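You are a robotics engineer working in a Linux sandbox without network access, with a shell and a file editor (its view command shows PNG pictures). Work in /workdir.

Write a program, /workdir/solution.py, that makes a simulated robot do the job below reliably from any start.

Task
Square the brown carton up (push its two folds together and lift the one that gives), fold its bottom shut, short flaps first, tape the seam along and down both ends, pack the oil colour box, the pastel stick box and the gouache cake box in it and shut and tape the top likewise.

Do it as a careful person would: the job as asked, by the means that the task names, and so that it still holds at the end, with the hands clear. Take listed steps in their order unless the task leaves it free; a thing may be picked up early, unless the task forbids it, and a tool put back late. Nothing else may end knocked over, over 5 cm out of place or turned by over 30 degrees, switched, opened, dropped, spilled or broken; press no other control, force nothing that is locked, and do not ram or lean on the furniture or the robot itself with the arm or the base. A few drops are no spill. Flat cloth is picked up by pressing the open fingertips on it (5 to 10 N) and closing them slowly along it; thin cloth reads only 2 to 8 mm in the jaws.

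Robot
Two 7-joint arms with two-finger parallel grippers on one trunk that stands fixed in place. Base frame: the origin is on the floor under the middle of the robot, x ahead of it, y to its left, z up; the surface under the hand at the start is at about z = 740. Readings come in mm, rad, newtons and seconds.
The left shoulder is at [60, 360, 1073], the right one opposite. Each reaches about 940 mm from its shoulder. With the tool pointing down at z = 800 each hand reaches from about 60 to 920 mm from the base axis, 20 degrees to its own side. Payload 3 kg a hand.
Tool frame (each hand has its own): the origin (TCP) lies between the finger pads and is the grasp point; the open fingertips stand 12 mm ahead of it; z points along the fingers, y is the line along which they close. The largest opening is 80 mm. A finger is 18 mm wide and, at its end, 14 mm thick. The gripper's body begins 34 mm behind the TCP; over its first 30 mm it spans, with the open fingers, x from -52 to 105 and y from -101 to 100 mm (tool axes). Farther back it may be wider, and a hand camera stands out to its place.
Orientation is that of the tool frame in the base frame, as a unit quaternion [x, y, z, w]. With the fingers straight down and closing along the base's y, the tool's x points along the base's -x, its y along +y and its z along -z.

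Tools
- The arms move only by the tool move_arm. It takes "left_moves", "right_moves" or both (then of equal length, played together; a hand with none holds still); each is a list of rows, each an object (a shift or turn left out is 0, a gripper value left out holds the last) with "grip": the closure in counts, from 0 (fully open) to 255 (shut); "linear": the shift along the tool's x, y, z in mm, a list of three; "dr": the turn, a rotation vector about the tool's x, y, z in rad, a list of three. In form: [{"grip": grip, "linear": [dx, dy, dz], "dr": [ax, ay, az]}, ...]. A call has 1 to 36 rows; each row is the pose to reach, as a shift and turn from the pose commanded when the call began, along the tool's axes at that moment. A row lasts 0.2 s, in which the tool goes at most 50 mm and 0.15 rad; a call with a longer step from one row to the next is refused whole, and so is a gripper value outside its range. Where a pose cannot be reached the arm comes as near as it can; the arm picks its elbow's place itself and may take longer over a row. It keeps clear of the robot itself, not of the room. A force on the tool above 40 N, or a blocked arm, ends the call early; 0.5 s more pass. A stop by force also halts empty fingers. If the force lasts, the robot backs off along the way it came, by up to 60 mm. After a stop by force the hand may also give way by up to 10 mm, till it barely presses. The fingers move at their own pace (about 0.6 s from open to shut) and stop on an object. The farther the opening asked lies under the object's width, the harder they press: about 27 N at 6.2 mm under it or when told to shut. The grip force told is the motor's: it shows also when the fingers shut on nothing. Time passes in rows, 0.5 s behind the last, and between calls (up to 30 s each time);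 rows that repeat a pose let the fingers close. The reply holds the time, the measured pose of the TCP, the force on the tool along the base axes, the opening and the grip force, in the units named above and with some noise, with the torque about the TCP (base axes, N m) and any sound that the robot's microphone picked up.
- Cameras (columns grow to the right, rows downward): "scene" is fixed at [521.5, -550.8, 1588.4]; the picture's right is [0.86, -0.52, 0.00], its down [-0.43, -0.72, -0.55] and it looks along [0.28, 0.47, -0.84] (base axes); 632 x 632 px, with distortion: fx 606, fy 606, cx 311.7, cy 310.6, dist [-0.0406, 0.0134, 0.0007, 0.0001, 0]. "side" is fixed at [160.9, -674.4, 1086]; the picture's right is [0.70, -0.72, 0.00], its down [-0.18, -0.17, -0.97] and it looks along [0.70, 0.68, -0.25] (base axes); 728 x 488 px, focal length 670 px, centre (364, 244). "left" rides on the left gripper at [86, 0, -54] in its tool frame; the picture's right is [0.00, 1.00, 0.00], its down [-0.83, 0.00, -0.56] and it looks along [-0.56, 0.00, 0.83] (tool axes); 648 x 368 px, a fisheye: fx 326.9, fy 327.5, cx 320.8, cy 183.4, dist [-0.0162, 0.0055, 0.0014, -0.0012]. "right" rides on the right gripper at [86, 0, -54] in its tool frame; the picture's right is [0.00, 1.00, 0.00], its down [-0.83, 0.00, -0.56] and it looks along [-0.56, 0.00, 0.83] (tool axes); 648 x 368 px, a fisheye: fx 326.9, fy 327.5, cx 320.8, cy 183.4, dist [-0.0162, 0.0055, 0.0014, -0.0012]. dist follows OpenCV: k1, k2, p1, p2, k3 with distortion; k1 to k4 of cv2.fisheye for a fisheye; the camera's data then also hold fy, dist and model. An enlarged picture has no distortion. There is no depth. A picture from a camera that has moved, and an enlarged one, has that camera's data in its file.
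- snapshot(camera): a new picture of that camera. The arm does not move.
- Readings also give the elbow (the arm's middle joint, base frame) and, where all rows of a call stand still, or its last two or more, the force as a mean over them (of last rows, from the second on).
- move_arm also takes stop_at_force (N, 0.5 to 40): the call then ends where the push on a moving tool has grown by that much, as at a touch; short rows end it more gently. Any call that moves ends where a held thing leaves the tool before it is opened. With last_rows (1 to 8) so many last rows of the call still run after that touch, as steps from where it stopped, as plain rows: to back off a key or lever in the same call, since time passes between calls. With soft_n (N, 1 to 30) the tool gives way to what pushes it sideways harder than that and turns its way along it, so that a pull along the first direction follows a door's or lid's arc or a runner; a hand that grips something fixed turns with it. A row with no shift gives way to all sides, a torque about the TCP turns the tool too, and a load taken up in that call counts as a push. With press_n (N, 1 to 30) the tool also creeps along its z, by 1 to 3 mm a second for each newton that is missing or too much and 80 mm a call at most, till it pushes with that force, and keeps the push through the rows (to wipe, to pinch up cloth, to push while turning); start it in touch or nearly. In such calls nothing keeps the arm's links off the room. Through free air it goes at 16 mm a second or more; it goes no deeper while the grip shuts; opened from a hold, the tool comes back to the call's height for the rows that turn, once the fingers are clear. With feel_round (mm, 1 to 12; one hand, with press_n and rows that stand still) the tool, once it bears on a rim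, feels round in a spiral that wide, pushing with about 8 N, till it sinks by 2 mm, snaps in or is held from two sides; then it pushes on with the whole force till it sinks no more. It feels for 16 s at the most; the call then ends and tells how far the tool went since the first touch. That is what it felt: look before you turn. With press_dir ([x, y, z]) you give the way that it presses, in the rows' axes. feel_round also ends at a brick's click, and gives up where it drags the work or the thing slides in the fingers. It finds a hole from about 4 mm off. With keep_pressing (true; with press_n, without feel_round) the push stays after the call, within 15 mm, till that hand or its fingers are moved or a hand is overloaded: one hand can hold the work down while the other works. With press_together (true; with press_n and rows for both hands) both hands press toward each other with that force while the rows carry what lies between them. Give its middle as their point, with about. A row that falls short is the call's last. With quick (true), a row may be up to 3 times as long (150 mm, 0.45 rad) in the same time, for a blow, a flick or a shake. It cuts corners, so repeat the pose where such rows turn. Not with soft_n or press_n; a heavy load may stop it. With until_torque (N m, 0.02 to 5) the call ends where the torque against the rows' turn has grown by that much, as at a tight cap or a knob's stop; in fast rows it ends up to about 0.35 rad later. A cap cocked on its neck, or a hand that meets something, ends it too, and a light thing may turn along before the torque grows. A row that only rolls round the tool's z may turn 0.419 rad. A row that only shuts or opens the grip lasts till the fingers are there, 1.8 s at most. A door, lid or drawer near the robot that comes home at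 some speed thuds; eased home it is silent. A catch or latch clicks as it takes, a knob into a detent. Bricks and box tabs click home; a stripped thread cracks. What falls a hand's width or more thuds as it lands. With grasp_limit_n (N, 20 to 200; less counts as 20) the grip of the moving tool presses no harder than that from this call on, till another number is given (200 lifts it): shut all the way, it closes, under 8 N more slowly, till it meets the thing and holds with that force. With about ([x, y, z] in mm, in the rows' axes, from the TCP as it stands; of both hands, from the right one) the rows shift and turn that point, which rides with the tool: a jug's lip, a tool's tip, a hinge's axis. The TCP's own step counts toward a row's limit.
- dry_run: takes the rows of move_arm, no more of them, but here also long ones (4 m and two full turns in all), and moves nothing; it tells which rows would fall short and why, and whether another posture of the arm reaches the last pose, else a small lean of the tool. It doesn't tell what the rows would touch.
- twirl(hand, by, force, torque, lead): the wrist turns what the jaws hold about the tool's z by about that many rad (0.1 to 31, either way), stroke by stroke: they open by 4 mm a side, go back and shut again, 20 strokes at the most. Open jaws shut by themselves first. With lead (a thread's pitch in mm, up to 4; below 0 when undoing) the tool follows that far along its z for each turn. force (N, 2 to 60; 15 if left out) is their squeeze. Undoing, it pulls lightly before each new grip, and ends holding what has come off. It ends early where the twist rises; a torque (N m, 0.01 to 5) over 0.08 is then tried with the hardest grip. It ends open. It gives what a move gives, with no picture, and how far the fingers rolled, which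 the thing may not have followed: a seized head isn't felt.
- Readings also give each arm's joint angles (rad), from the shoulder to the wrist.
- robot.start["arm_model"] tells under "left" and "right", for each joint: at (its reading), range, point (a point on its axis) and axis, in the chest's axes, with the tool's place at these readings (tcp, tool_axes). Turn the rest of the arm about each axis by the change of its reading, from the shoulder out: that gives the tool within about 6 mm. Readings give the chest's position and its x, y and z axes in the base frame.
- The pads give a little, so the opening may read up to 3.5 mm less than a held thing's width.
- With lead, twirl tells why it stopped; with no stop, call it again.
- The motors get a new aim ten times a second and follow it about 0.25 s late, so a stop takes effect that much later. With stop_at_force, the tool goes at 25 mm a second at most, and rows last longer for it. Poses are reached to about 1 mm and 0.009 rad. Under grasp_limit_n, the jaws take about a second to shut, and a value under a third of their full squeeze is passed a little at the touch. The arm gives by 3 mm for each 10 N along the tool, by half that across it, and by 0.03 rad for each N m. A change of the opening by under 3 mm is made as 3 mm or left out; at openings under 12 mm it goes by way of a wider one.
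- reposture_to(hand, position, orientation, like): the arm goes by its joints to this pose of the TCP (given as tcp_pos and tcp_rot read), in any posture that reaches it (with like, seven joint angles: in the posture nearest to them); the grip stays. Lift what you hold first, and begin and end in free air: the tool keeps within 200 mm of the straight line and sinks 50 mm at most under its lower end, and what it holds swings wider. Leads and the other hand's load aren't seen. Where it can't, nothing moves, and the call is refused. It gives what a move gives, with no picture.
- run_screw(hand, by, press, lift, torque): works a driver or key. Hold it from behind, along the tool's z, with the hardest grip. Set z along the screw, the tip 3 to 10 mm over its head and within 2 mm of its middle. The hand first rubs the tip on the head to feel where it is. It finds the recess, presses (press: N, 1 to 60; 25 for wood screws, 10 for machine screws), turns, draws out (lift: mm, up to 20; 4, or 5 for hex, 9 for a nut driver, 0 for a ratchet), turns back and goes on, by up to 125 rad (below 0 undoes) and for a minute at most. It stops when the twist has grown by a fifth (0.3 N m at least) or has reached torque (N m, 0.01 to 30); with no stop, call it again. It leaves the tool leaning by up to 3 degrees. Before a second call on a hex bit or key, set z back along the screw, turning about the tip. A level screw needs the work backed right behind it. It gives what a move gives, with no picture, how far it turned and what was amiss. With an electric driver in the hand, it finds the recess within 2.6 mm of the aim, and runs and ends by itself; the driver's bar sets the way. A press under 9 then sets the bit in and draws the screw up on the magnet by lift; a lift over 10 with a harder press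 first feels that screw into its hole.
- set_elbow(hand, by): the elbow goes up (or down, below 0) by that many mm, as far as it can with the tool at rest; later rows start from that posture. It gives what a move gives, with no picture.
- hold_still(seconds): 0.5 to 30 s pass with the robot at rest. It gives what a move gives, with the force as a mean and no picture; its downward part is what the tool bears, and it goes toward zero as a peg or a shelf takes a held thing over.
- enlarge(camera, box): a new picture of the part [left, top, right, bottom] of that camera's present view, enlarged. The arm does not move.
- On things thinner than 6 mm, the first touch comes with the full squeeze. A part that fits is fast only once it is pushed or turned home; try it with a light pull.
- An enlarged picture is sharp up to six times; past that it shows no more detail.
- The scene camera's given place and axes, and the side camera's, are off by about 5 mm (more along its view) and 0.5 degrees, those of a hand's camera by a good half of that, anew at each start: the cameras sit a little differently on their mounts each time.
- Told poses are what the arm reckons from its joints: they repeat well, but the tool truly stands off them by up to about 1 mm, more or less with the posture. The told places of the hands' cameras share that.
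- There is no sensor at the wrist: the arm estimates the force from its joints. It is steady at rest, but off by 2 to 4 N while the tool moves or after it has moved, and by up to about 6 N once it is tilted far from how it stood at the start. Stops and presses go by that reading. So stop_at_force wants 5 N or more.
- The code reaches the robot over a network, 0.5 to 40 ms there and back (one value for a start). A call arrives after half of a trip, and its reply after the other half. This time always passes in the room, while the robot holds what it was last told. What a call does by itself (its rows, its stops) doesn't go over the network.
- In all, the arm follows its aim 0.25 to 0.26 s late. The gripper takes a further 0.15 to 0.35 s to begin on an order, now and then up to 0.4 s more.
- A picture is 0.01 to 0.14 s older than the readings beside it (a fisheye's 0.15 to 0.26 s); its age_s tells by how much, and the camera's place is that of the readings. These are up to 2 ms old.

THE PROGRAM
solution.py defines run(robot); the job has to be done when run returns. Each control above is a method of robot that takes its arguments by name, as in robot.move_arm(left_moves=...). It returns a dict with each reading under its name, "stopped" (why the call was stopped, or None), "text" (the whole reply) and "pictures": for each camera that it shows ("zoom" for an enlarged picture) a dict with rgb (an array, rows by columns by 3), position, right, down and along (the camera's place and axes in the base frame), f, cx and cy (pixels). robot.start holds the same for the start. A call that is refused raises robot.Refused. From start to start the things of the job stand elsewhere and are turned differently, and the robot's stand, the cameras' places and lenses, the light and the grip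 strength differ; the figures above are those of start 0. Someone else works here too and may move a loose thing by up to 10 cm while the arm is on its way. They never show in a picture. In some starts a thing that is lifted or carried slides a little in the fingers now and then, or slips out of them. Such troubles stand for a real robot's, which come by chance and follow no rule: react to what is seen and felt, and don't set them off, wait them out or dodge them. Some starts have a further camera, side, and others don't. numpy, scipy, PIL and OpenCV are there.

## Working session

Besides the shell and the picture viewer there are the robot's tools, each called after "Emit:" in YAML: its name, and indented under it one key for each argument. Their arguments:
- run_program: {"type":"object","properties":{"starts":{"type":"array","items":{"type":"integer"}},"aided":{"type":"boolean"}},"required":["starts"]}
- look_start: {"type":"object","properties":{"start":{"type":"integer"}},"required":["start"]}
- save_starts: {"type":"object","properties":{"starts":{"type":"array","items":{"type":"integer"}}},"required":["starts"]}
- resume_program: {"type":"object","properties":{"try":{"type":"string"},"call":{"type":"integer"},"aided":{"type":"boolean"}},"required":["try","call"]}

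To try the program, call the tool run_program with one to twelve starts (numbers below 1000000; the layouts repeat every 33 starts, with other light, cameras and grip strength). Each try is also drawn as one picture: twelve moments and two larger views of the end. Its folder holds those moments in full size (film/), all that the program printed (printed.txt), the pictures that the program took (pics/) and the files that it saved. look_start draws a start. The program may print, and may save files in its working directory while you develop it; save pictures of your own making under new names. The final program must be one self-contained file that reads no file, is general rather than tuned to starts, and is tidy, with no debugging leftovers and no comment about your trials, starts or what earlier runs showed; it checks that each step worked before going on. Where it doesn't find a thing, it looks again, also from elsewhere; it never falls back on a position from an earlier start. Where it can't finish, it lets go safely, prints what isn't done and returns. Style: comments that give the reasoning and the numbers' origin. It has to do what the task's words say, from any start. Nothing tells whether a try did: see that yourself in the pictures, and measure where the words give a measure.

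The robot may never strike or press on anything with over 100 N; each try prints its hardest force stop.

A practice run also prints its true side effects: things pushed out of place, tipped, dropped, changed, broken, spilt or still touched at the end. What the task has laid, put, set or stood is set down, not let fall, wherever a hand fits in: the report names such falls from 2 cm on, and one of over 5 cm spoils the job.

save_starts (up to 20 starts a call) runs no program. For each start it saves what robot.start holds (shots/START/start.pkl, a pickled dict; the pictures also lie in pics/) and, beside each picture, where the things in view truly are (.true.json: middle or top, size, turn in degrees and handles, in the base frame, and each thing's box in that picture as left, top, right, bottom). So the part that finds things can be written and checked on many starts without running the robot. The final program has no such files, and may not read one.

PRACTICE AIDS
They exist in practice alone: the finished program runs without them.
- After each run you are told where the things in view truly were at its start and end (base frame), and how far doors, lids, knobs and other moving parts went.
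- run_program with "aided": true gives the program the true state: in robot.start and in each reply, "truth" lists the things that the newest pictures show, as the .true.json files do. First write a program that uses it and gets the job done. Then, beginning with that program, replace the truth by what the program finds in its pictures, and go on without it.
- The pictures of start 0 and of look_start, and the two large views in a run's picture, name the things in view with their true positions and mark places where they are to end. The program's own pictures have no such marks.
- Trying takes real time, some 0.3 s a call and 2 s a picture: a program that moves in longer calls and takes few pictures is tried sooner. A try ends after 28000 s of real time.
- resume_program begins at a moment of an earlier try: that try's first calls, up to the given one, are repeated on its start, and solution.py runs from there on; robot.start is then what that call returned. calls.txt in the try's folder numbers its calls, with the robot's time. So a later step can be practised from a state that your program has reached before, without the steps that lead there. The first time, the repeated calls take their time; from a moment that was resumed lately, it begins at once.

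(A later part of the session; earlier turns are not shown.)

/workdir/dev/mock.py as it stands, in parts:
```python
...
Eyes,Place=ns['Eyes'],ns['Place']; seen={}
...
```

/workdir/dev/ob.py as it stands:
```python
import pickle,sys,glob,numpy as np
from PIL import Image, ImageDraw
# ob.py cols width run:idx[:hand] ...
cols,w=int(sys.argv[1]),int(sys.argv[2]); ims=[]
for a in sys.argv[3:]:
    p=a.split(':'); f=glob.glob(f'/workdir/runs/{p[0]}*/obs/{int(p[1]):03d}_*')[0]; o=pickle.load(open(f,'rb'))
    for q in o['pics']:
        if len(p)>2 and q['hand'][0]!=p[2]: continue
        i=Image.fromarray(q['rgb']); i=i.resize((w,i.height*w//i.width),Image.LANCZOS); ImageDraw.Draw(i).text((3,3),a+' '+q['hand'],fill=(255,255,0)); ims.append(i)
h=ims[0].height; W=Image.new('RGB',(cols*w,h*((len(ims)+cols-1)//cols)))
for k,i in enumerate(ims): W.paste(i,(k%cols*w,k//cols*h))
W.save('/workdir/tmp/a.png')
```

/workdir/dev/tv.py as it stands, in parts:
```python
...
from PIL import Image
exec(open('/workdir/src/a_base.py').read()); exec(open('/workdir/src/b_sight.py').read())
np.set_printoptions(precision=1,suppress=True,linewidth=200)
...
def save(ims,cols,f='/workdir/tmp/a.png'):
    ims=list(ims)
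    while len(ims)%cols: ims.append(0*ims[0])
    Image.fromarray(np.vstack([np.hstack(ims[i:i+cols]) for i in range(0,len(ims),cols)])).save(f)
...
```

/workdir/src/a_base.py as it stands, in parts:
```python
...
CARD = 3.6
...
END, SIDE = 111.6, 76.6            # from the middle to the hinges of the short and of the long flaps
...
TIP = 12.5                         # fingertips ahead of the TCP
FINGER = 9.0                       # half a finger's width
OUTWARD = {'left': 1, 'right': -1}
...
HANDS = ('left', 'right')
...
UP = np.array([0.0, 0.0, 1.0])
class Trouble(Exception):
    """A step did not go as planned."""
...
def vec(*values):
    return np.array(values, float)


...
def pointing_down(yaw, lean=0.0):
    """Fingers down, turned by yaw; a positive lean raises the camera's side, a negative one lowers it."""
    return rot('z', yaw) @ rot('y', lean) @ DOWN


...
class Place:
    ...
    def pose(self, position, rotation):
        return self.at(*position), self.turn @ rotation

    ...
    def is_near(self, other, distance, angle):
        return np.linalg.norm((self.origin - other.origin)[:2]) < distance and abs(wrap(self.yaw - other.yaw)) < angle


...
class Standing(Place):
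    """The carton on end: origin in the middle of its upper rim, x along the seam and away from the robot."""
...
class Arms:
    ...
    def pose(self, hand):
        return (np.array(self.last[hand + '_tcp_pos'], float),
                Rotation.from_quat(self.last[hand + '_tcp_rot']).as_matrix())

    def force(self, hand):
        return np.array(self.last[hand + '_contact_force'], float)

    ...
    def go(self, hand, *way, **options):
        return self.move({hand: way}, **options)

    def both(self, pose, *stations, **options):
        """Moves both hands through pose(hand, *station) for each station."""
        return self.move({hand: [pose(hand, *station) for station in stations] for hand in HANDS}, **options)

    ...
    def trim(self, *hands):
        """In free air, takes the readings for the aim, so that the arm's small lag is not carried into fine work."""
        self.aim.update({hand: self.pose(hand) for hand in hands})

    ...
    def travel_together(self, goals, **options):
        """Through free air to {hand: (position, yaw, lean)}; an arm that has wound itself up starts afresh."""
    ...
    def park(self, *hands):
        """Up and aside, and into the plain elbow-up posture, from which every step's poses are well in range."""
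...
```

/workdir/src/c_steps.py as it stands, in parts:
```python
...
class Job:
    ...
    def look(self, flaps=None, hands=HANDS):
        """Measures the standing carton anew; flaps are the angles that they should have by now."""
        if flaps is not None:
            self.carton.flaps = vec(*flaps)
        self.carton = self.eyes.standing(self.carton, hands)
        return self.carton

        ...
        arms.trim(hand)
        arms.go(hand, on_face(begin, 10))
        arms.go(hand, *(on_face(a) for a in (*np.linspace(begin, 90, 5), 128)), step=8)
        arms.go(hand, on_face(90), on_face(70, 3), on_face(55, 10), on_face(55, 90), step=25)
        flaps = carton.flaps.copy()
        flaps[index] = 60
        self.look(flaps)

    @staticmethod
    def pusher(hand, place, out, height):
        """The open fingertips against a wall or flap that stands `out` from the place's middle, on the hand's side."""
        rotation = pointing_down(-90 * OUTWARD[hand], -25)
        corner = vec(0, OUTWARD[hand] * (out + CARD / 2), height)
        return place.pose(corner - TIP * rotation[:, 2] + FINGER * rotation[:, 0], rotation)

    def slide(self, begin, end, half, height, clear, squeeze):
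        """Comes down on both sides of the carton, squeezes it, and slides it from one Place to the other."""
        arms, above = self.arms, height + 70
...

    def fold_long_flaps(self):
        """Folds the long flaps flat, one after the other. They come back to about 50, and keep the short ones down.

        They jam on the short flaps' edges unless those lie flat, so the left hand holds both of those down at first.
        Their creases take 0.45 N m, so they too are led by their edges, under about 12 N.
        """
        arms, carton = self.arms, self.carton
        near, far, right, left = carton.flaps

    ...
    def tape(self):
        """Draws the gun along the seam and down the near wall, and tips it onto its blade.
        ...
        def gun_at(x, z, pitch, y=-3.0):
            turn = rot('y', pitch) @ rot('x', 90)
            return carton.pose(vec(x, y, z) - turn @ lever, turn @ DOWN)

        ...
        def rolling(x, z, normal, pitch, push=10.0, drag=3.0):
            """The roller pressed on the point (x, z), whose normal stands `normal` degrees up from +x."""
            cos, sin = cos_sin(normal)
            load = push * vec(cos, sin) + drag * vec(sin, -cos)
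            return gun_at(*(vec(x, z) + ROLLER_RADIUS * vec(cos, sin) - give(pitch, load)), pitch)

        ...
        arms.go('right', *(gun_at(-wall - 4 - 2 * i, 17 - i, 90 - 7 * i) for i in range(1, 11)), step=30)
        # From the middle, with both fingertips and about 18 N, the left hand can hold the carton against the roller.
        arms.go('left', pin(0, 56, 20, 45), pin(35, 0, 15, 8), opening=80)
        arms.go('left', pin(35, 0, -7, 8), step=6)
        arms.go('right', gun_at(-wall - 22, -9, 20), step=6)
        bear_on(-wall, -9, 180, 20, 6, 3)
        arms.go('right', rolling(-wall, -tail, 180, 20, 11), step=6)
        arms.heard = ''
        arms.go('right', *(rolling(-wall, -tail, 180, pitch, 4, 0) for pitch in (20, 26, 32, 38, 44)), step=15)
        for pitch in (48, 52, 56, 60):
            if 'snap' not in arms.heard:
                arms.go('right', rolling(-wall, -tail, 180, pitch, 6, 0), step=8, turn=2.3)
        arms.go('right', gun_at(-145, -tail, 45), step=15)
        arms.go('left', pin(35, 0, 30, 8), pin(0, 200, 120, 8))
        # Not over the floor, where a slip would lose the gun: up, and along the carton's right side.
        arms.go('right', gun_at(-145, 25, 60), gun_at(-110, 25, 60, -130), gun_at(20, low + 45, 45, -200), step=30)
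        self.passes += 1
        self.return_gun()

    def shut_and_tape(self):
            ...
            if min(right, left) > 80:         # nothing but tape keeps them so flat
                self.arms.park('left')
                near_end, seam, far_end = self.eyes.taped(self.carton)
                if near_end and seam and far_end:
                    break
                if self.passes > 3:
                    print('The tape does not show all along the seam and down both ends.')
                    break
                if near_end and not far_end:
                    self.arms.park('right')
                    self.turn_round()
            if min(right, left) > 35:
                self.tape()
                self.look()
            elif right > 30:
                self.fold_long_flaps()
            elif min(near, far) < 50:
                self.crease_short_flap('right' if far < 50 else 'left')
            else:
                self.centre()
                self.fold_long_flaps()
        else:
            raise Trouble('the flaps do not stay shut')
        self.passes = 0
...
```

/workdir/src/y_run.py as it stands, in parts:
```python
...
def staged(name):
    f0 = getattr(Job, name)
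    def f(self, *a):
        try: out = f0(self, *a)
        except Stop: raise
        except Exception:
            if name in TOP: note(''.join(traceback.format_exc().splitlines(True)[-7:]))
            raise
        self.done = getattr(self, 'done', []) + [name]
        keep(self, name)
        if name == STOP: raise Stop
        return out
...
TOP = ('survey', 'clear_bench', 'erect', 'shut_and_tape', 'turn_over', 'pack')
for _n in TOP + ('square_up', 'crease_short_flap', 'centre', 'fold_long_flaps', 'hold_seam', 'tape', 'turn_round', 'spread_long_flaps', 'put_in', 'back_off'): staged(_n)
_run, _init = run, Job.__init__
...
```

```bash
cd /workdir; python3 - <<'E'
s=open('src/c_steps.py').read()
a=s.index("    @staticmethod\n    def pusher"); b=s.index("    def fold_long_flaps")
new='''    def slide(self, begin, end, half, height, lean, clear, squeeze):
        """Comes down on both sides of the carton, squeezes it, and slides it from one Place to the other."""
        arms = self.arms

        def pusher(hand, place, out, above=0.0):
            rotation = pointing_down(-90 * OUTWARD[hand], -lean)
            corner = vec(0, OUTWARD[hand] * (half + CARD / 2 + out), height + above)
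            return place.pose(corner - TIP * rotation[:, 2] + FINGER * rotation[:, 0], rotation)

        arms.travel_together({hand: (pusher(hand, begin, clear, 60)[0], begin.yaw - 90 * OUTWARD[hand], -lean)
                              for hand in HANDS}, opening=80)
        arms.trim(*HANDS)
        if arms.both(pusher, (begin, clear), step=10, until_force=12):
            raise Trouble('the fingers came down on the carton, not beside it')
        arms.both(pusher, (begin, 0), (begin, -squeeze), step=6)
        stations = [Place(begin.origin + (end.origin - begin.origin) * k, begin.yaw + (end.yaw - begin.yaw) * k)
                    for k in np.linspace(0, 1, int(abs(end.yaw - begin.yaw) / 5) + 2)[1:]]
        arms.both(pusher, *((place, -squeeze) for place in stations), step=12)
        arms.both(pusher, (end, 15), step=8)
        arms.both(pusher, (end, 30, 70))

    def centre(self):
        """Takes the long flaps between both hands, which sets them upright, and slides the carton to its spot."""
        carton = self.carton
        spot = Place(self.spot.origin + carton.origin[2] * UP, self.spot.yaw)
        clear = 22 - 65 * np.sin(np.radians(min(carton.flaps[2:].min(), 0)))
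        # The flaps come to bear on the short flaps' edges: about 2 degrees in if those stand, 6 if they are creased.
        self.slide(carton, spot, SIDE, 60, 25, clear, 11 if carton.flaps[:2].min() > 45 else 8)
        self.carton = Standing(spot.origin, spot.yaw, carton.skew, carton.flaps)
        self.look([*carton.flaps[:2], 0, 0])

    def slide_shut(self, goal, by_ends=False):
        """Slides the carton by its walls, so that the two that are held come to lie along the goal's x."""
        carton, origin = self.carton, goal.origin + self.carton.origin[2] * UP
        # 3.5 mm give about 7 N, twice what the packed carton weighs.
        self.slide(Place(carton.origin, carton.yaw - 90 * by_ends), Place(origin, goal.yaw), END if by_ends else SIDE,
                   -25, 8, 18, 3.5)
        self.carton = Standing(origin, goal.yaw - 90 * by_ends, carton.skew, carton.flaps)
        self.look()

    def turn_round(self):
        """Turns the shut carton until its far end is the near one, in two strokes of up to 90 degrees."""
        pivot = Place(vec(max(self.edge + 135, 620), self.spot.origin[1], 0), 45.0)       # its corners swing 137 out
        self.slide_shut(pivot)
        self.slide_shut(pivot, by_ends=True)

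'''
s=s[:a]+new+s[b:]
s=s.replace('''        self.move_dummy''','')
s=s.replace('''                if near_end and not far_end:
                    self.arms.park('right')
                    self.turn_round()
            if min(right, left) > 35:
                self.tape()
''','''                if near_end and not far_end:
                    self.arms.park('right')
                    self.turn_round()
            if min(right, left) > 35:
                if not self.carton.is_near(self.spot, 15, 5):
                    self.slide_shut(self.spot)
                self.tape()
''')
old=s[s.index("        arms.go('right', *(rolling(-wall, -tail, 180, pitch, 4, 0) for pitch in (20, 26"):s.index("        arms.go('right', gun_at(-145, -tail, 45), step=15)")]
s=s.replace(old,'''        arms.go('right', *(rolling(-wall, -tail, 180, pitch, 3, 0) for pitch in (20, 26, 32, 38, 44)), step=15)
        light = arms.force('right')
        for pitch in (48, 51, 54):            # the blade touches at 50; failing that, the tape tears over it on leaving
            if 'snap' not in arms.heard and light[0] - arms.force('right')[0] < 6:
                arms.go('right', rolling(-wall, -tail, 180, pitch, 4, 0), step=8, turn=2.3)
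''')
open('src/c_steps.py','w').write(s)
s=open('src/a_base.py').read()
print(s.count('def both'))
s=open('src/y_run.py').read()
s=s.replace("'turn_round', ","'turn_round', 'slide_shut', ").replace("def f(self, *a):\n        try: out = f0(self, *a)","def f(self, *a, **k):\n        try: out = f0(self, *a, **k)")
open('src/y_run.py','w').write(s)
E
dev/m turn_over; python3 dev/mock.py 063_start18; dev/callat 072 tape
```

```text
1
mock ended t 463 calls 243
runs/072_start100 t=380.4
227 379.1 s move_arm
228 380.4 s move_arm
229 383.4 s move_arm
```

Emit:
resume_program:
  try: "072_start100"
  call: 228
  aided: true

```text
start 100: the program ran to its end; ended at 599 s after 121 calls; force stops 0; side effects: none; picture: runs/073_start100/film.png
truly, at the start (base frame, mm): brown carton middle [646.0, -214.0, 742.0], turned -109.0 degrees; oil colour box middle [681.0, 11.0, 755.0], turned 5.0 degrees; brown carton inside top [606.0, -200.0, 818.0], turned -109.0 degrees; pastel stick box middle [616.0, 128.0, 753.0], turned 62.0 degrees; gouache cake box middle [829.0, 65.0, 751.0], turned -12.0 degrees; brown carton back bottom flap middle [515.0, -327.0, 751.0], turned to 0.0 degrees (shut 90.0, open 0.0); brown carton right bottom flap middle [507.0, -362.0, 744.0], turned to -0.0 degrees (shut 90.0, open 0.0); brown carton back wall middle [596.0, -356.0, 751.0], turned to 178.0 degrees (shut 90.0, open 0.0); brown carton right wall middle [585.0, -389.0, 744.0], turned to 2.0 degrees (shut 90.0, open 0.0); brown carton front bottom flap middle [564.0, -186.0, 742.0], turned to 0.0 degrees (shut 90.0, open 0.0); brown carton left bottom flap middle [579.0, -154.0, 748.0], turned to 0.0 degrees (shut 90.0, open 0.0); brown carton back top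 flap middle [678.0, -384.0, 751.0], turned to 0.0 degrees (shut 90.0, open 0.0); brown carton left wall middle [657.0, -181.0, 748.0], turned to 2.0 degrees (shut 90.0, open 0.0); brown carton right top flap middle [663.0, -416.0, 744.0], turned to -0.0 degrees (shut 90.0, open 0.0); brown carton front top flap middle [727.0, -242.0, 742.0], turned to 0.0 degrees (shut 90.0, open 0.0); brown carton left top flap middle [735.0, -208.0, 748.0], turned to 0.0 degrees (shut 90.0, open 0.0)
truly, at the end (base frame, mm): brown carton middle [621.0, -152.0, 790.0], turned 174.0 degrees; oil colour box middle [656.0, 255.0, 755.0], turned 0.0 degrees; pastel stick box middle [533.0, 255.0, 753.0], turned 0.0 degrees; gouache cake box middle [535.0, 404.0, 751.0], turned 0.0 degrees; brown carton back top flap middle [631.0, 1.0, 876.0], turned to 0.4 degrees (shut 90.0, open 0.0); brown carton front top flap middle [621.0, -151.0, 876.0], turned to 0.6 degrees (shut 90.0, open 0.0); brown carton right top flap middle [515.0, -64.0, 872.0], turned to 0.0 degrees (shut 90.0, open 0.0); brown carton left top flap middle [737.0, -87.0, 872.0], turned to 0.0 degrees (shut 90.0, open 0.0); brown carton back wall middle [631.0, 1.0, 790.0], turned to 92.6 degrees (shut 90.0, open 0.0); brown carton right wall middle [515.0, -63.0, 790.0], turned to 87.4 degrees (shut 90.0, open 0.0); brown carton back bottom flap middle [627.0, -36.0, 742.0], turned to 90.2 degrees (shut 90.0, open 0.0); brown carton front bottom flap middle [625.0, -114.0, 742.0], turned to 90.3 degrees (shut 90.0, open 0.0); brown carton left wall middle [737.0, -87.0, 790.0], turned to 87.4 degrees (shut 90.0, open 0.0); brown carton right bottom flap middle [553.0, -66.0, 746.0], turned to 90.0 degrees (shut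 90.0, open 0.0); brown carton left bottom flap middle [699.0, -84.0, 746.0], turned to 90.0 degrees (shut 90.0, open 0.0)
truly, parts that move: brown carton back bottom flap turns from 90 (shut) to 0 (open) degrees: 0 at the start, -1.5 to 90.3 on the way, 90.2 at the end; brown carton right bottom flap turns from 90 (shut) to 0 (open) degrees: -0 at the start, -0 to 90.7 on the way, 90 at the end; brown carton back wall turns from 90 (shut) to 0 (open) degrees: 178 at the start, 90.2 to 178 on the way, 92.6 at the end; brown carton right wall turns from 90 (shut) to 0 (open) degrees: 2 at the start, 2 to 89.8 on the way, 87.4 at the end; brown carton front bottom flap turns from 90 (shut) to 0 (open) degrees: 0 at the start, -6.7 to 90.3 on the way, 90.3 at the end; brown carton left bottom flap turns from 90 (shut) to 0 (open) degrees: 0 at the start, 0 to 90.5 on the way, 90 at the end; brown carton back top flap turns from 90 (shut) to 0 (open) degrees: 0 at the start, -0.2 to 2.6 on the way, 0.4 at the end; brown carton left wall turns from 90 (shut) to 0 (open) degrees: 2 at the start, 2 to 89.8 on the way, 87.4 at the end
restored tape mismatch 0.4
```

```bash
cd /workdir; dev/lg 073 "slide:|#|tape:" 400 250 | sed 's/ b 90 90 90 90 t [-0-9nan ]*/ /; s/o79.9g0//; s/o80.1g0//' | cut -c1-190; python3 dev/ob.py 2 648 073_start100:9
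```

```text
 # 1 standing[2] [628. -81.1 -5.6 0. 90. 90. 90. 90.] ERR [1.5 -0.1 -0.6 2.9 0. 0. -0.3 -0.3]
386.2 shut_and_tape:1473 L[586.8 62.4 1167.1]F[0.2 0.2 -1.1]m82 C[637 -5 864] y175.0 t90 phi87 
388.7 shut_and_tape:1473 L[499.9 381.3 1099.9]F[-0.4 -0.2 -0.2]m41 C[637 -5 864] y175.0 t90 phi87 
390.7 shut_and_tape:1473 L[500.1 379.9 1099.7]F[0.8 0.3 -1.5]m41 C[637 -5 864] y175.0 t90 phi87 
 # 2 taped[2] (np.True_, np.True_, np.False_) ERR 
402.6 shut_and_tape:1481 R[751.4 -93.5 1021.3]F[1. 0.3 -0.6]m53 C[637 -5 864] y175.0 t90 phi87 
406.8 shut_and_tape:1481 R[498.6 -380.5 1099.9]F[2.8 0.6 -1.1]m41 C[637 -5 864] y175.0 t90 phi87 
408.8 shut_and_tape:1481 R[500.3 -380.2 1100.2]F[0.4 1.3 -0.3]m41 C[637 -5 864] y175.0 t90 phi87 
411.9 slide:1222 L[638.5 24.4 958.6]F[0. 0.5 -1.9]m75 R[616.9 -186.8 958.1]F[2.1 0.4 -1.1]m55 C[637 -5 864] y175.0 t90 phi87 
414.8 slide:1225 L[638.4 25.8 898.6]F[0.8 0.9 -0.8]m70 R[617.2 -187.6 898.5]F[0.7 -1.8 -1.5]m54 C[637 -5 864] y175.0 t90 phi87 
416.2 slide:1227 L[636.9 7.7 898.2]F[0.7 7.6 -0.2]m68 R[619.7 -169.3 897.9]F[-1. -6.9 -2.4]m55 C[638 -5 864] y174.0 t90 phi87 
419.0 slide:1230 L[557.9 -12.2 897.3]F[-7. 5.7 -0.4]m58 R[682.7 -138.9 898.8]F[6.7 -7.1 0.9]m68 C[575 -12 864] y-135.0 t90 phi87 
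420.1 slide:1231 L[546.6 -0.7 898.4]F[-0.1 0.3 0.1]m54 R[693.5 -149.5 898.5]F[1.1 0.7 -0.7]m67 C[575 -12 864] y-135.0 t90 phi87 
421.0 slide:1232 L[535. 10.2 968.6]F[0.7 0.7 0.2]m53 R[704.3 -160. 968.2]F[2.9 1.6 -2.1]m71 C[575 -12 864] y-135.0 t90 phi87 
 # 3 standing[2] [624.5 -71. 44.6 0. 90. 90. 90. 90.] ERR [-2.5 -2.5 -0.4 2.4 0. 0. -0.3 -0.3]
 # == slide_shut at t=423.8
427.8 slide:1222 L[724.8 29.3 959.1]F[-0.5 -0.5 -2.5]m57 R[523.6 -170.3 958.4]F[2.3 1.1 -0.8]m35 C[575 -12 864] y-135.0 t90 phi87 
430.8 slide:1225 L[726. 28.8 898.]F[-0.3 0.5 0.3]m52 R[523.2 -170.3 898.2]F[1.5 0.9 -1.]m34 C[575 -12 864] y-135.0 t90 phi87 
432.1 slide:1227 L[712.8 17.1 898.4]F[4.8 4.9 -2.3]m54 R[536.9 -157.7 897.1]F[-4.7 -4.4 -2.]m37 C[572 -17 864] y-133.0 t90 phi87 
436.5 slide:1230 L[533.7 12.5 897.9]F[-5.6 6.7 0.]m51 R[707.2 -164. 898.7]F[5.3 -4.4 -0.8]m64 C[553 -142 864] y-43.0 t90 phi87 
437.6 slide:1231 L[521.7 24.4 899.1]F[-1. 1.3 0.1]m47 R[717.6 -173.5 898.2]F[0.5 0.3 -0.8]m62 C[553 -142 864] y-43.0 t90 phi87 
438.5 slide:1232 L[511.8 35.1 968.8]F[1. 0.3 -1.1]m46 R[728.1 -184.6 967.5]F[0.5 0.3 -1.5]m66 C[553 -142 864] y-43.0 t90 phi87 
 # 4 standing[2] [607.5 -88.8 -42.9 0. 90. 90. 90. 90.] ERR [0.5 -1.3 0.1 1.7 0. 0. -0.3 -0.3]
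 # == slide_shut at t=443.2
 # == turn_round at t=443.2
445.5 slide:1222 L[680.9 -9.4 958.]F[1. 0.4 -1.4]m62 R[534.8 -167.4 958.]F[2. -0.3 -0.1]m38 C[553 -142 864] y-43.0 t90 phi87 
448.4 slide:1225 L[680.4 -9.9 897.5]F[-0.1 -0.3 -1.]m58 R[534.3 -166.7 898.3]F[1.3 -0.1 1.5]m36 C[553 -142 864] y-43.0 t90 phi87 
449.9 slide:1227 L[668.8 -22.8 898.2]F[4.2 5.7 -2.]m59 R[548. -153.4 897.]F[-3.6 -3.9 -0.1]m40 C[553 -142 864] y-43.0 t90 phi87 
452.1 slide:1230 L[635.2 13.7 898.7]F[0.6 5.8 -1.3]m69 R[615.8 -163.2 898.3]F[-0.4 -5.9 -1.]m55 C[605 -150 864] y-6.0 t90 phi87 
453.3 slide:1231 L[636.6 28.7 898.2]F[0.8 -0.5 -2.]m70 R[614.5 -178. 898.]F[1.4 0. -2.1]m53 C[605 -150 864] y-6.0 t90 phi87 
455.0 slide:1232 L[637.9 43.1 967.6]F[0.5 -0.8 -0.4]m74 R[613. -194. 968.]F[2.7 0. 0.5]m54 C[605 -150 864] y-6.0 t90 phi87 
 # 5 standing[2] [616.7 -74.3 -6.3 0. 90. 90. 90. 90.] ERR [0.2 -0.3 -0.3 2.6 0. 0. -0.2 -0.3]
 # == slide_shut at t=457.9
 # 6 standing[1] [617.1 -74.9 -6. 0. 90. 90. 90. 90.] ERR [1.1 0.1 0. 2.2 0. 0. -0.2 -0.3]
 # == hold_seam at t=465.9
466.9 tape:1420 R[551.2 -208.3 1167.1]F[1.1 0.6 -0.4]m62 C[605 -151 864] y-6.0 t90 phi87 
468.6 tape:1420 R[499.7 -380.9 1100.]F[-0.6 1.1 -1.5]m40 C[605 -151 864] y-6.0 t90 phi87 
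 # 7 gun[1] [655.8 -566.4 6.4] ERR [1.8 0.6 -0.6]
483.3 tape:1423 R[671.8 -537. 863.6]F[4.5 2.2 -8.8]o22.0g22m51 C[605 -151 864] y-6.0 t90 phi87 
487.3 tape:1425 R[724.9 -277.8 951.4]F[3.1 0.3 -7.9]o22.0g22m49 C[605 -151 864] y-6.0 t90 phi87 
490.8 tape:1433 R[755.4 -93.2 1117.2]F[1.8 1. -7.7]o22.0g22m59 C[605 -151 864] y-6.0 t90 phi87 
492.1 tape:1435 R[757. -92.7 1105.3]F[4. 1.1 -0.7]o22.0g22m58 C[605 -151 864] y-6.0 t90 phi87 heard: rip
492.9 tape:1435 R[757.1 -92.6 1105.3]F[4.1 0.8 1.7]o22.0g22m58 C[605 -151 864] y-6.0 t90 phi87 
496.8 tape:1436 R[629.5 -78.2 1105.2]F[6.3 1.5 5.8]o22.0g22m57 C[605 -151 864] y-6.0 t90 phi87 heard: rip, rip
497.5 tape:1440 L[515.9 -64. 951.4]F[-1. 2.7 0.2]o45.8g0m50 C[605 -151 864] y-6.0 t90 phi87 
501.4 tape:1441 L[623.1 -16.7 939.1]F[1.1 1. -2.]o1.8g0m70 C[605 -151 864] y-6.0 t90 phi87 
502.5 tape:1443 L[623.1 -17.2 928.8]F[1.6 0.8 7.1]o1.8g0m70 C[605 -151 864] y-6.0 t90 phi87 
505.8 tape:1444 R[534. -68.8 1107.]F[4.7 1.3 -9.]o22.0g22m39 C[605 -151 864] y-6.0 t90 phi87 heard: rip, rip
508.3 tape:1445 R[324.8 -47.4 1010.6]F[4.3 2.5 -10.1]o22.0g22m3 C[605 -151 864] y-6.0 t90 phi87 [-32 -38 68 173 138 101 -29]
510.8 tape:1447 L[651.4 -84.6 941.]F[0.9 0.8 -3.]m61 C[604 -150 864] y-6.0 t90 phi87 
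512.1 tape:1448 L[651.2 -85.1 926.5]F[-3.6 3. 13.3]o79.6g0m60 C[604 -151 864] y-6.0 t90 phi87 
513.2 tape:1449 R[326.4 -47.8 995.2]F[3. 1. -8.5]o22.0g22m4 C[604 -151 864] y-6.0 t90 phi87 [-37 -34 72 172 136 101 -33]
514.7 tape:1450 R[341. -48.2 999.]F[-2.5 1.3 -8.7]o23.1g22m6 C[605 -151 864] y-6.0 t90 phi87 heard: rip [-41 -33 73 169 134 102 -33]
515.5 tape:1450 R[343.3 -48.8 999.3]F[-2.6 1. -8.1]o23.3g22m6 C[606 -151 864] y-6.0 t90 phi87 heard: rip [-42 -33 73 169 134 102 -33]
516.2 tape:1450 R[345.6 -48.8 999.6]F[-1.6 1.3 -7.7]o23.8g22m7 C[606 -151 864] y-6.0 t90 phi87 [-43 -33 73 169 134 102 -33]
518.5 tape:1451 R[346.5 -49.6 946.1]F[-2.9 1.2 -6.8]o24.0g22m10 C[606 -151 864] y-6.0 t90 phi87 heard: rip [-67 -27 97 166 132 104 -44]
520.8 tape:1453 R[396.4 -55.2 998.7]F[0.5 2.2 -10.5]o23.8g22m15 C[606 -151 864] y-6.0 t90 phi87 
521.7 tape:1457 R[405.4 -55.3 1005.8]F[-7.8 2.8 -5.5]o23.8g22m17 C[607 -151 864] y-6.0 t90 phi87 
523.0 tape:1458 R[376.7 -52.8 999.]F[2.6 1.4 -7.9]o23.8g22m12 C[607 -151 864] y-6.0 t90 phi87 [-52 -25 76 163 126 99 -13]
525.5 tape:1459 L[637.2 115.8 1044.9]F[-0.2 0.8 -1.3]m71 C[606 -151 864] y-6.0 t90 phi87 
529.2 tape:1461 R[520.3 -265.4 961.6]F[2.5 3.2 -7.4]o22.4g22m38 C[606 -151 864] y-6.0 t90 phi87 heard: snap
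 # == tape at t=540.0
 # 8 standing[2] [617.1 -75. -6. 0. 90. 90. 90. 90.] ERR [0.6 -0. 0. 1.9 0. 0. -0.3 -0.3]
546.0 shut_and_tape:1473 L[582.5 69.6 1166.9]F[-0.5 1.4 -0.6]m80 C[606 -151 864] y-6.0 t90 phi87 
548.3 shut_and_tape:1473 L[501.3 380.7 1099.3]F[1.1 0.4 0.]m41 C[606 -151 864] y-6.0 t90 phi87 
549.8 shut_and_tape:1473 L[500.5 380.2 1099.5]F[-0.2 -0.4 0.]m41 C[606 -151 864] y-6.0 t90 phi87 
 # 9 taped[2] (np.True_, np.True_, np.True_) ERR 
560.9 shut_and_tape:1498 L[500.4 380. 1099.8]F[0.2 0.7 -0.2]m41 C[606 -151 864] y-6.0 t90 phi87 
562.0 shut_and_tape:1498 L[500.2 379.7 1099.9]F[-0.7 1.1 -0.7]m40 C[606 -151 864] y-6.0 t90 phi87 
562.8 shut_and_tape:1498 R[741.6 -88.8 1021.1]F[0.8 -1. -2.8]m51 C[606 -151 864] y-6.0 t90 phi87 
566.9 shut_and_tape:1498 R[500.1 -380. 1099.6]F[0. -0.4 0.1]m42 C[606 -151 864] y-6.0 t90 phi87 
569.3 shut_and_tape:1498 R[500.6 -379.8 1099.4]F[-0.1 0.4 -1.1]m40 C[606 -151 864] y-6.0 t90 phi87 
 # == shut_and_tape at t=569.3
 # 10 standing[2] [625.2 -74.9 -5.9 2.4 -0.9 0.3 1.4 0.9] ERR [-0.8 0.6 0.1 0.2 -0.9 0.3 0.8 0.5]
 # == turn_over at t=599.3
```

View /workdir/tmp/a.png

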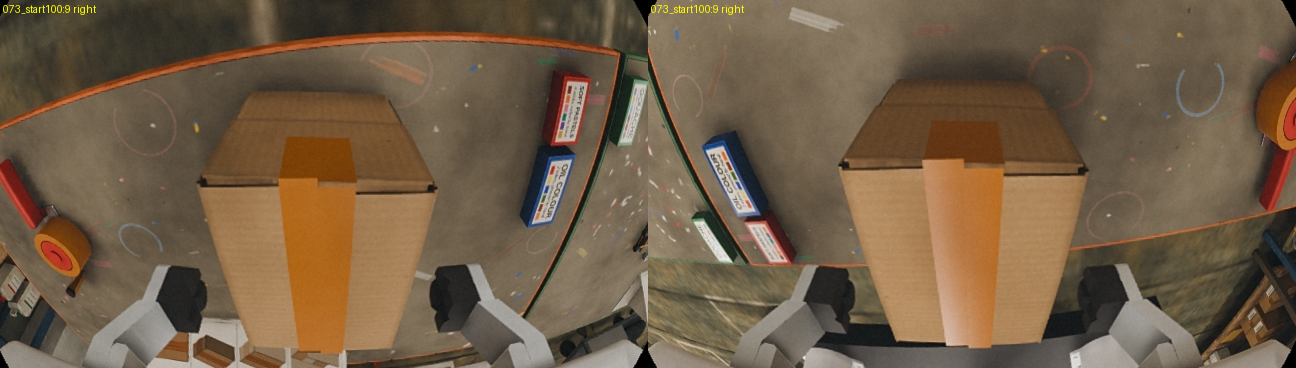

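```bash
cd /workdir
cp -r src tmp/src_073; python3 - <<'E'
import pickle,glob
for f in sorted(glob.glob('/workdir/runs/066_start119/obs/*gun*')+glob.glob('/workdir/runs/069_start113/obs/*gun*')+glob.glob('/workdir/runs/066_start104/obs/*gun*')):
    o=pickle.load(open(f,'rb')); print(f[14:],len(o['pics']),[v for k,v in o['truth'].items() if 'gun' in k])
E
python3 dev/ob.py 3 432 066_start119:20
```

```text
066_start104/obs/019_gun.pkl 1 [{'name': 'red tape gun', 'centre': [654.0, -466.0, 769.0], 'size': [307.0, 125.0, 58.0], 'yaw': 10.0, 'tilt': 0, 'foot_top_z': [740.0, 798.0], 'handles': [[565.0, -499.0, 769.0]]}]
066_start119/obs/019_gun.pkl 1 [{'name': 'red tape gun', 'centre': [654.0, -616.0, 769.0], 'size': [307.0, 125.0, 58.0], 'yaw': 10.0, 'tilt': 0, 'foot_top_z': [740.0, 798.0], 'handles': [[565.0, -649.0, 769.0]]}]
066_start119/obs/020_gun.pkl 8 []
069_start113/obs/029_gun.pkl 1 [{'name': 'red tape gun', 'centre': [754.0, -616.0, 769.0], 'size': [307.0, 125.0, 58.0], 'yaw': 10.0, 'tilt': 0, 'foot_top_z': [740.0, 798.0], 'handles': [[665.0, -649.0, 769.0]]}]
069_start113/obs/031_gun.pkl 8 []
```

View /workdir/tmp/a.png

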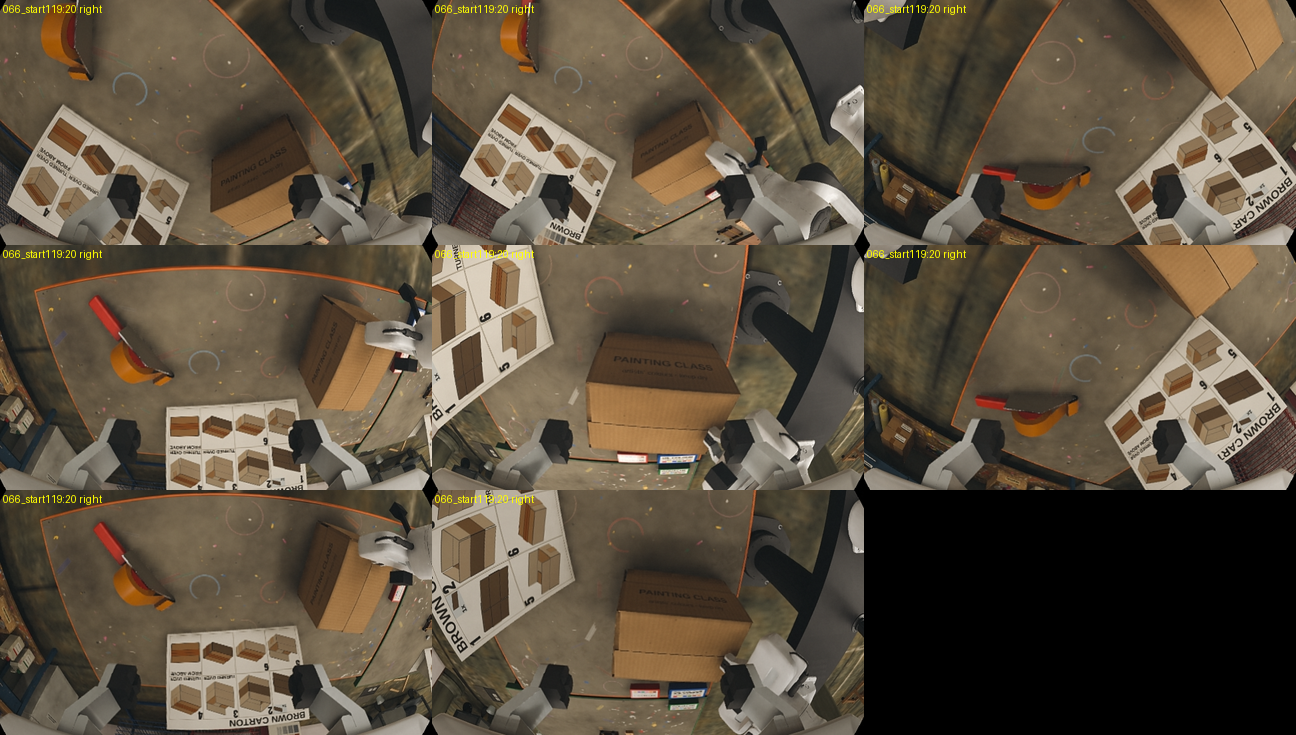

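```bash
cd /workdir; python3 - <<'E'
import pickle,glob,numpy as np
from PIL import Image
for f in ['066_start119/obs/020_gun.pkl','069_start113/obs/031_gun.pkl']:
    o=pickle.load(open('runs/'+f,'rb')); print(list(o['truth']))
o=pickle.load(open('runs/066_start119/obs/020_gun.pkl','rb'))
o2=pickle.load(open('runs/069_start113/obs/029_gun.pkl','rb'))
o3=pickle.load(open('runs/069_start113/obs/031_gun.pkl','rb'))
W=Image.new('RGB',(1296,1000))
W.paste(Image.fromarray(o['pics'][3]['rgb']).crop((120,60,280,220)).resize((432,432),Image.LANCZOS),(0,0))
W.paste(Image.fromarray(o['pics'][5]['rgb']).crop((150,160,330,340)).resize((432,432),Image.LANCZOS),(432,0))
W.paste(Image.fromarray(o2['pics'][0]['rgb']).crop((160,20,480,340)).resize((432,432),Image.LANCZOS),(864,0))
for i,k in enumerate((0,3,4)): W.paste(Image.fromarray(o3['pics'][k]['rgb']).resize((432,245),Image.LANCZOS),(432*i,440))
W.crop((0,0,1296,690)).save('tmp/a.png')
E
grep -h "tape gun" runs/066_start119/*.txt | head -3 | cut -c1-300; ls runs/066_start119; dev/lg 066:119 "tape:|gun|back_off" 30 200
```

```text
['brown carton', 'oil colour box', 'brown carton inside', 'pastel stick box', 'gouache cake box', 'brown carton right bottom flap', 'brown carton right wall', 'brown carton back bottom flap', 'brown carton front bottom flap', 'brown carton back wall', 'brown carton right top flap', 'brown carton left bottom flap', 'brown carton back top flap', 'brown carton front top flap', 'brown carton left wall', 'brown carton left top flap']
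['brown carton', 'oil colour box', 'brown carton inside', 'pastel stick box', 'gouache cake box', 'brown carton front bottom flap', 'brown carton right bottom flap', 'brown carton back bottom flap', 'brown carton left bottom flap', 'brown carton right wall', 'brown carton left wall', 'brown carton back wall', 'brown carton front top flap', 'brown carton right top flap', 'brown carton left top flap', 'brown carton back top flap']
    return self.search('tape gun', 'right', lambda views, anywhere: find_gun(
<run_path>.Trouble: the tape gun is not to be seen
tape Trouble('the tape gun is not to be seen')
calls.txt
film
film.png
log.txt
obs
pics
printed.txt
solution.py
305.4 take_gun:1252 R[606.5 -639.8 959.]F[0.2 0.2 -1.1]o60m65 C[633 -4 864] y174.0 t90 phi87 b 90 90 90 90 t 0 nan 5 -1
 # 19 gun[1] [657.8 -614.2 9.8] ERR [3.8 1.8 -0.2]
309.0 take_gun:1258 R[609.6 -641. 814.7]F[0.1 0.4 -0.4]o60m64 C[633 -4 864] y174.0 t90 phi87 b 90 90 90 90 t 0 nan 5 -1
311.4 take_gun:1260 R[607.7 -640.9 768.2]F[0.2 0.1 -0.7]o60m62 C[633 -4 864] y174.0 t90 phi87 b 90 90 90 90 t 0 nan 5 -1
312.9 take_gun:1261 R[607.4 -640.3 768.2]F[-0.6 0.3 -0.2]o22m62 C[633 -4 864] y174.0 t90 phi87 b 90 90 90 90 t 0 nan 5 -1
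314.2 take_gun:1265 R[607.8 -640.4 808.9]F[0. -1. -5.1]o22m64 C[633 -4 864] y174.0 t90 phi87 b 90 90 90 90 t 0 nan 5 -1
316.1 tape:1343 R[608.2 -640.5 879.4]F[0.8 0.4 -0.1]o0m63 C[633 -4 864] y174.0 t90 phi87 b 90 90 88 88 t 0 nan 5 -1 heard: thud stopped in row 3 (right hand): the held thing left the tool; the command
317.2 lose_gun:1273 R[607.9 -640.9 1000.]F[0.2 0.2 -1.1]o0m67 C[633 -4 864] y174.0 t90 phi87 b 90 90 88 89 t 0 nan 5 -1
319.6 lose_gun:1273 R[500. -380.1 1099.4]F[-0.2 0.1 -0.3]o80m41 C[633 -4 864] y174.0 t90 phi87 b 90 90 88 89 t 0 0 5 -1
 # 20 gun[8] failed ERR 
 self.lose_gun()
 File "solution.py", line 1274, in lose_gun
 self.gun = self.eyes.gun(self.gun)
 File "solution.py", line 765, in gun
 return self.search('tape gun', 'right', lambda views, anywhere: find_gun(
<run_path>.Trouble: the tape gun is not to be seen
```

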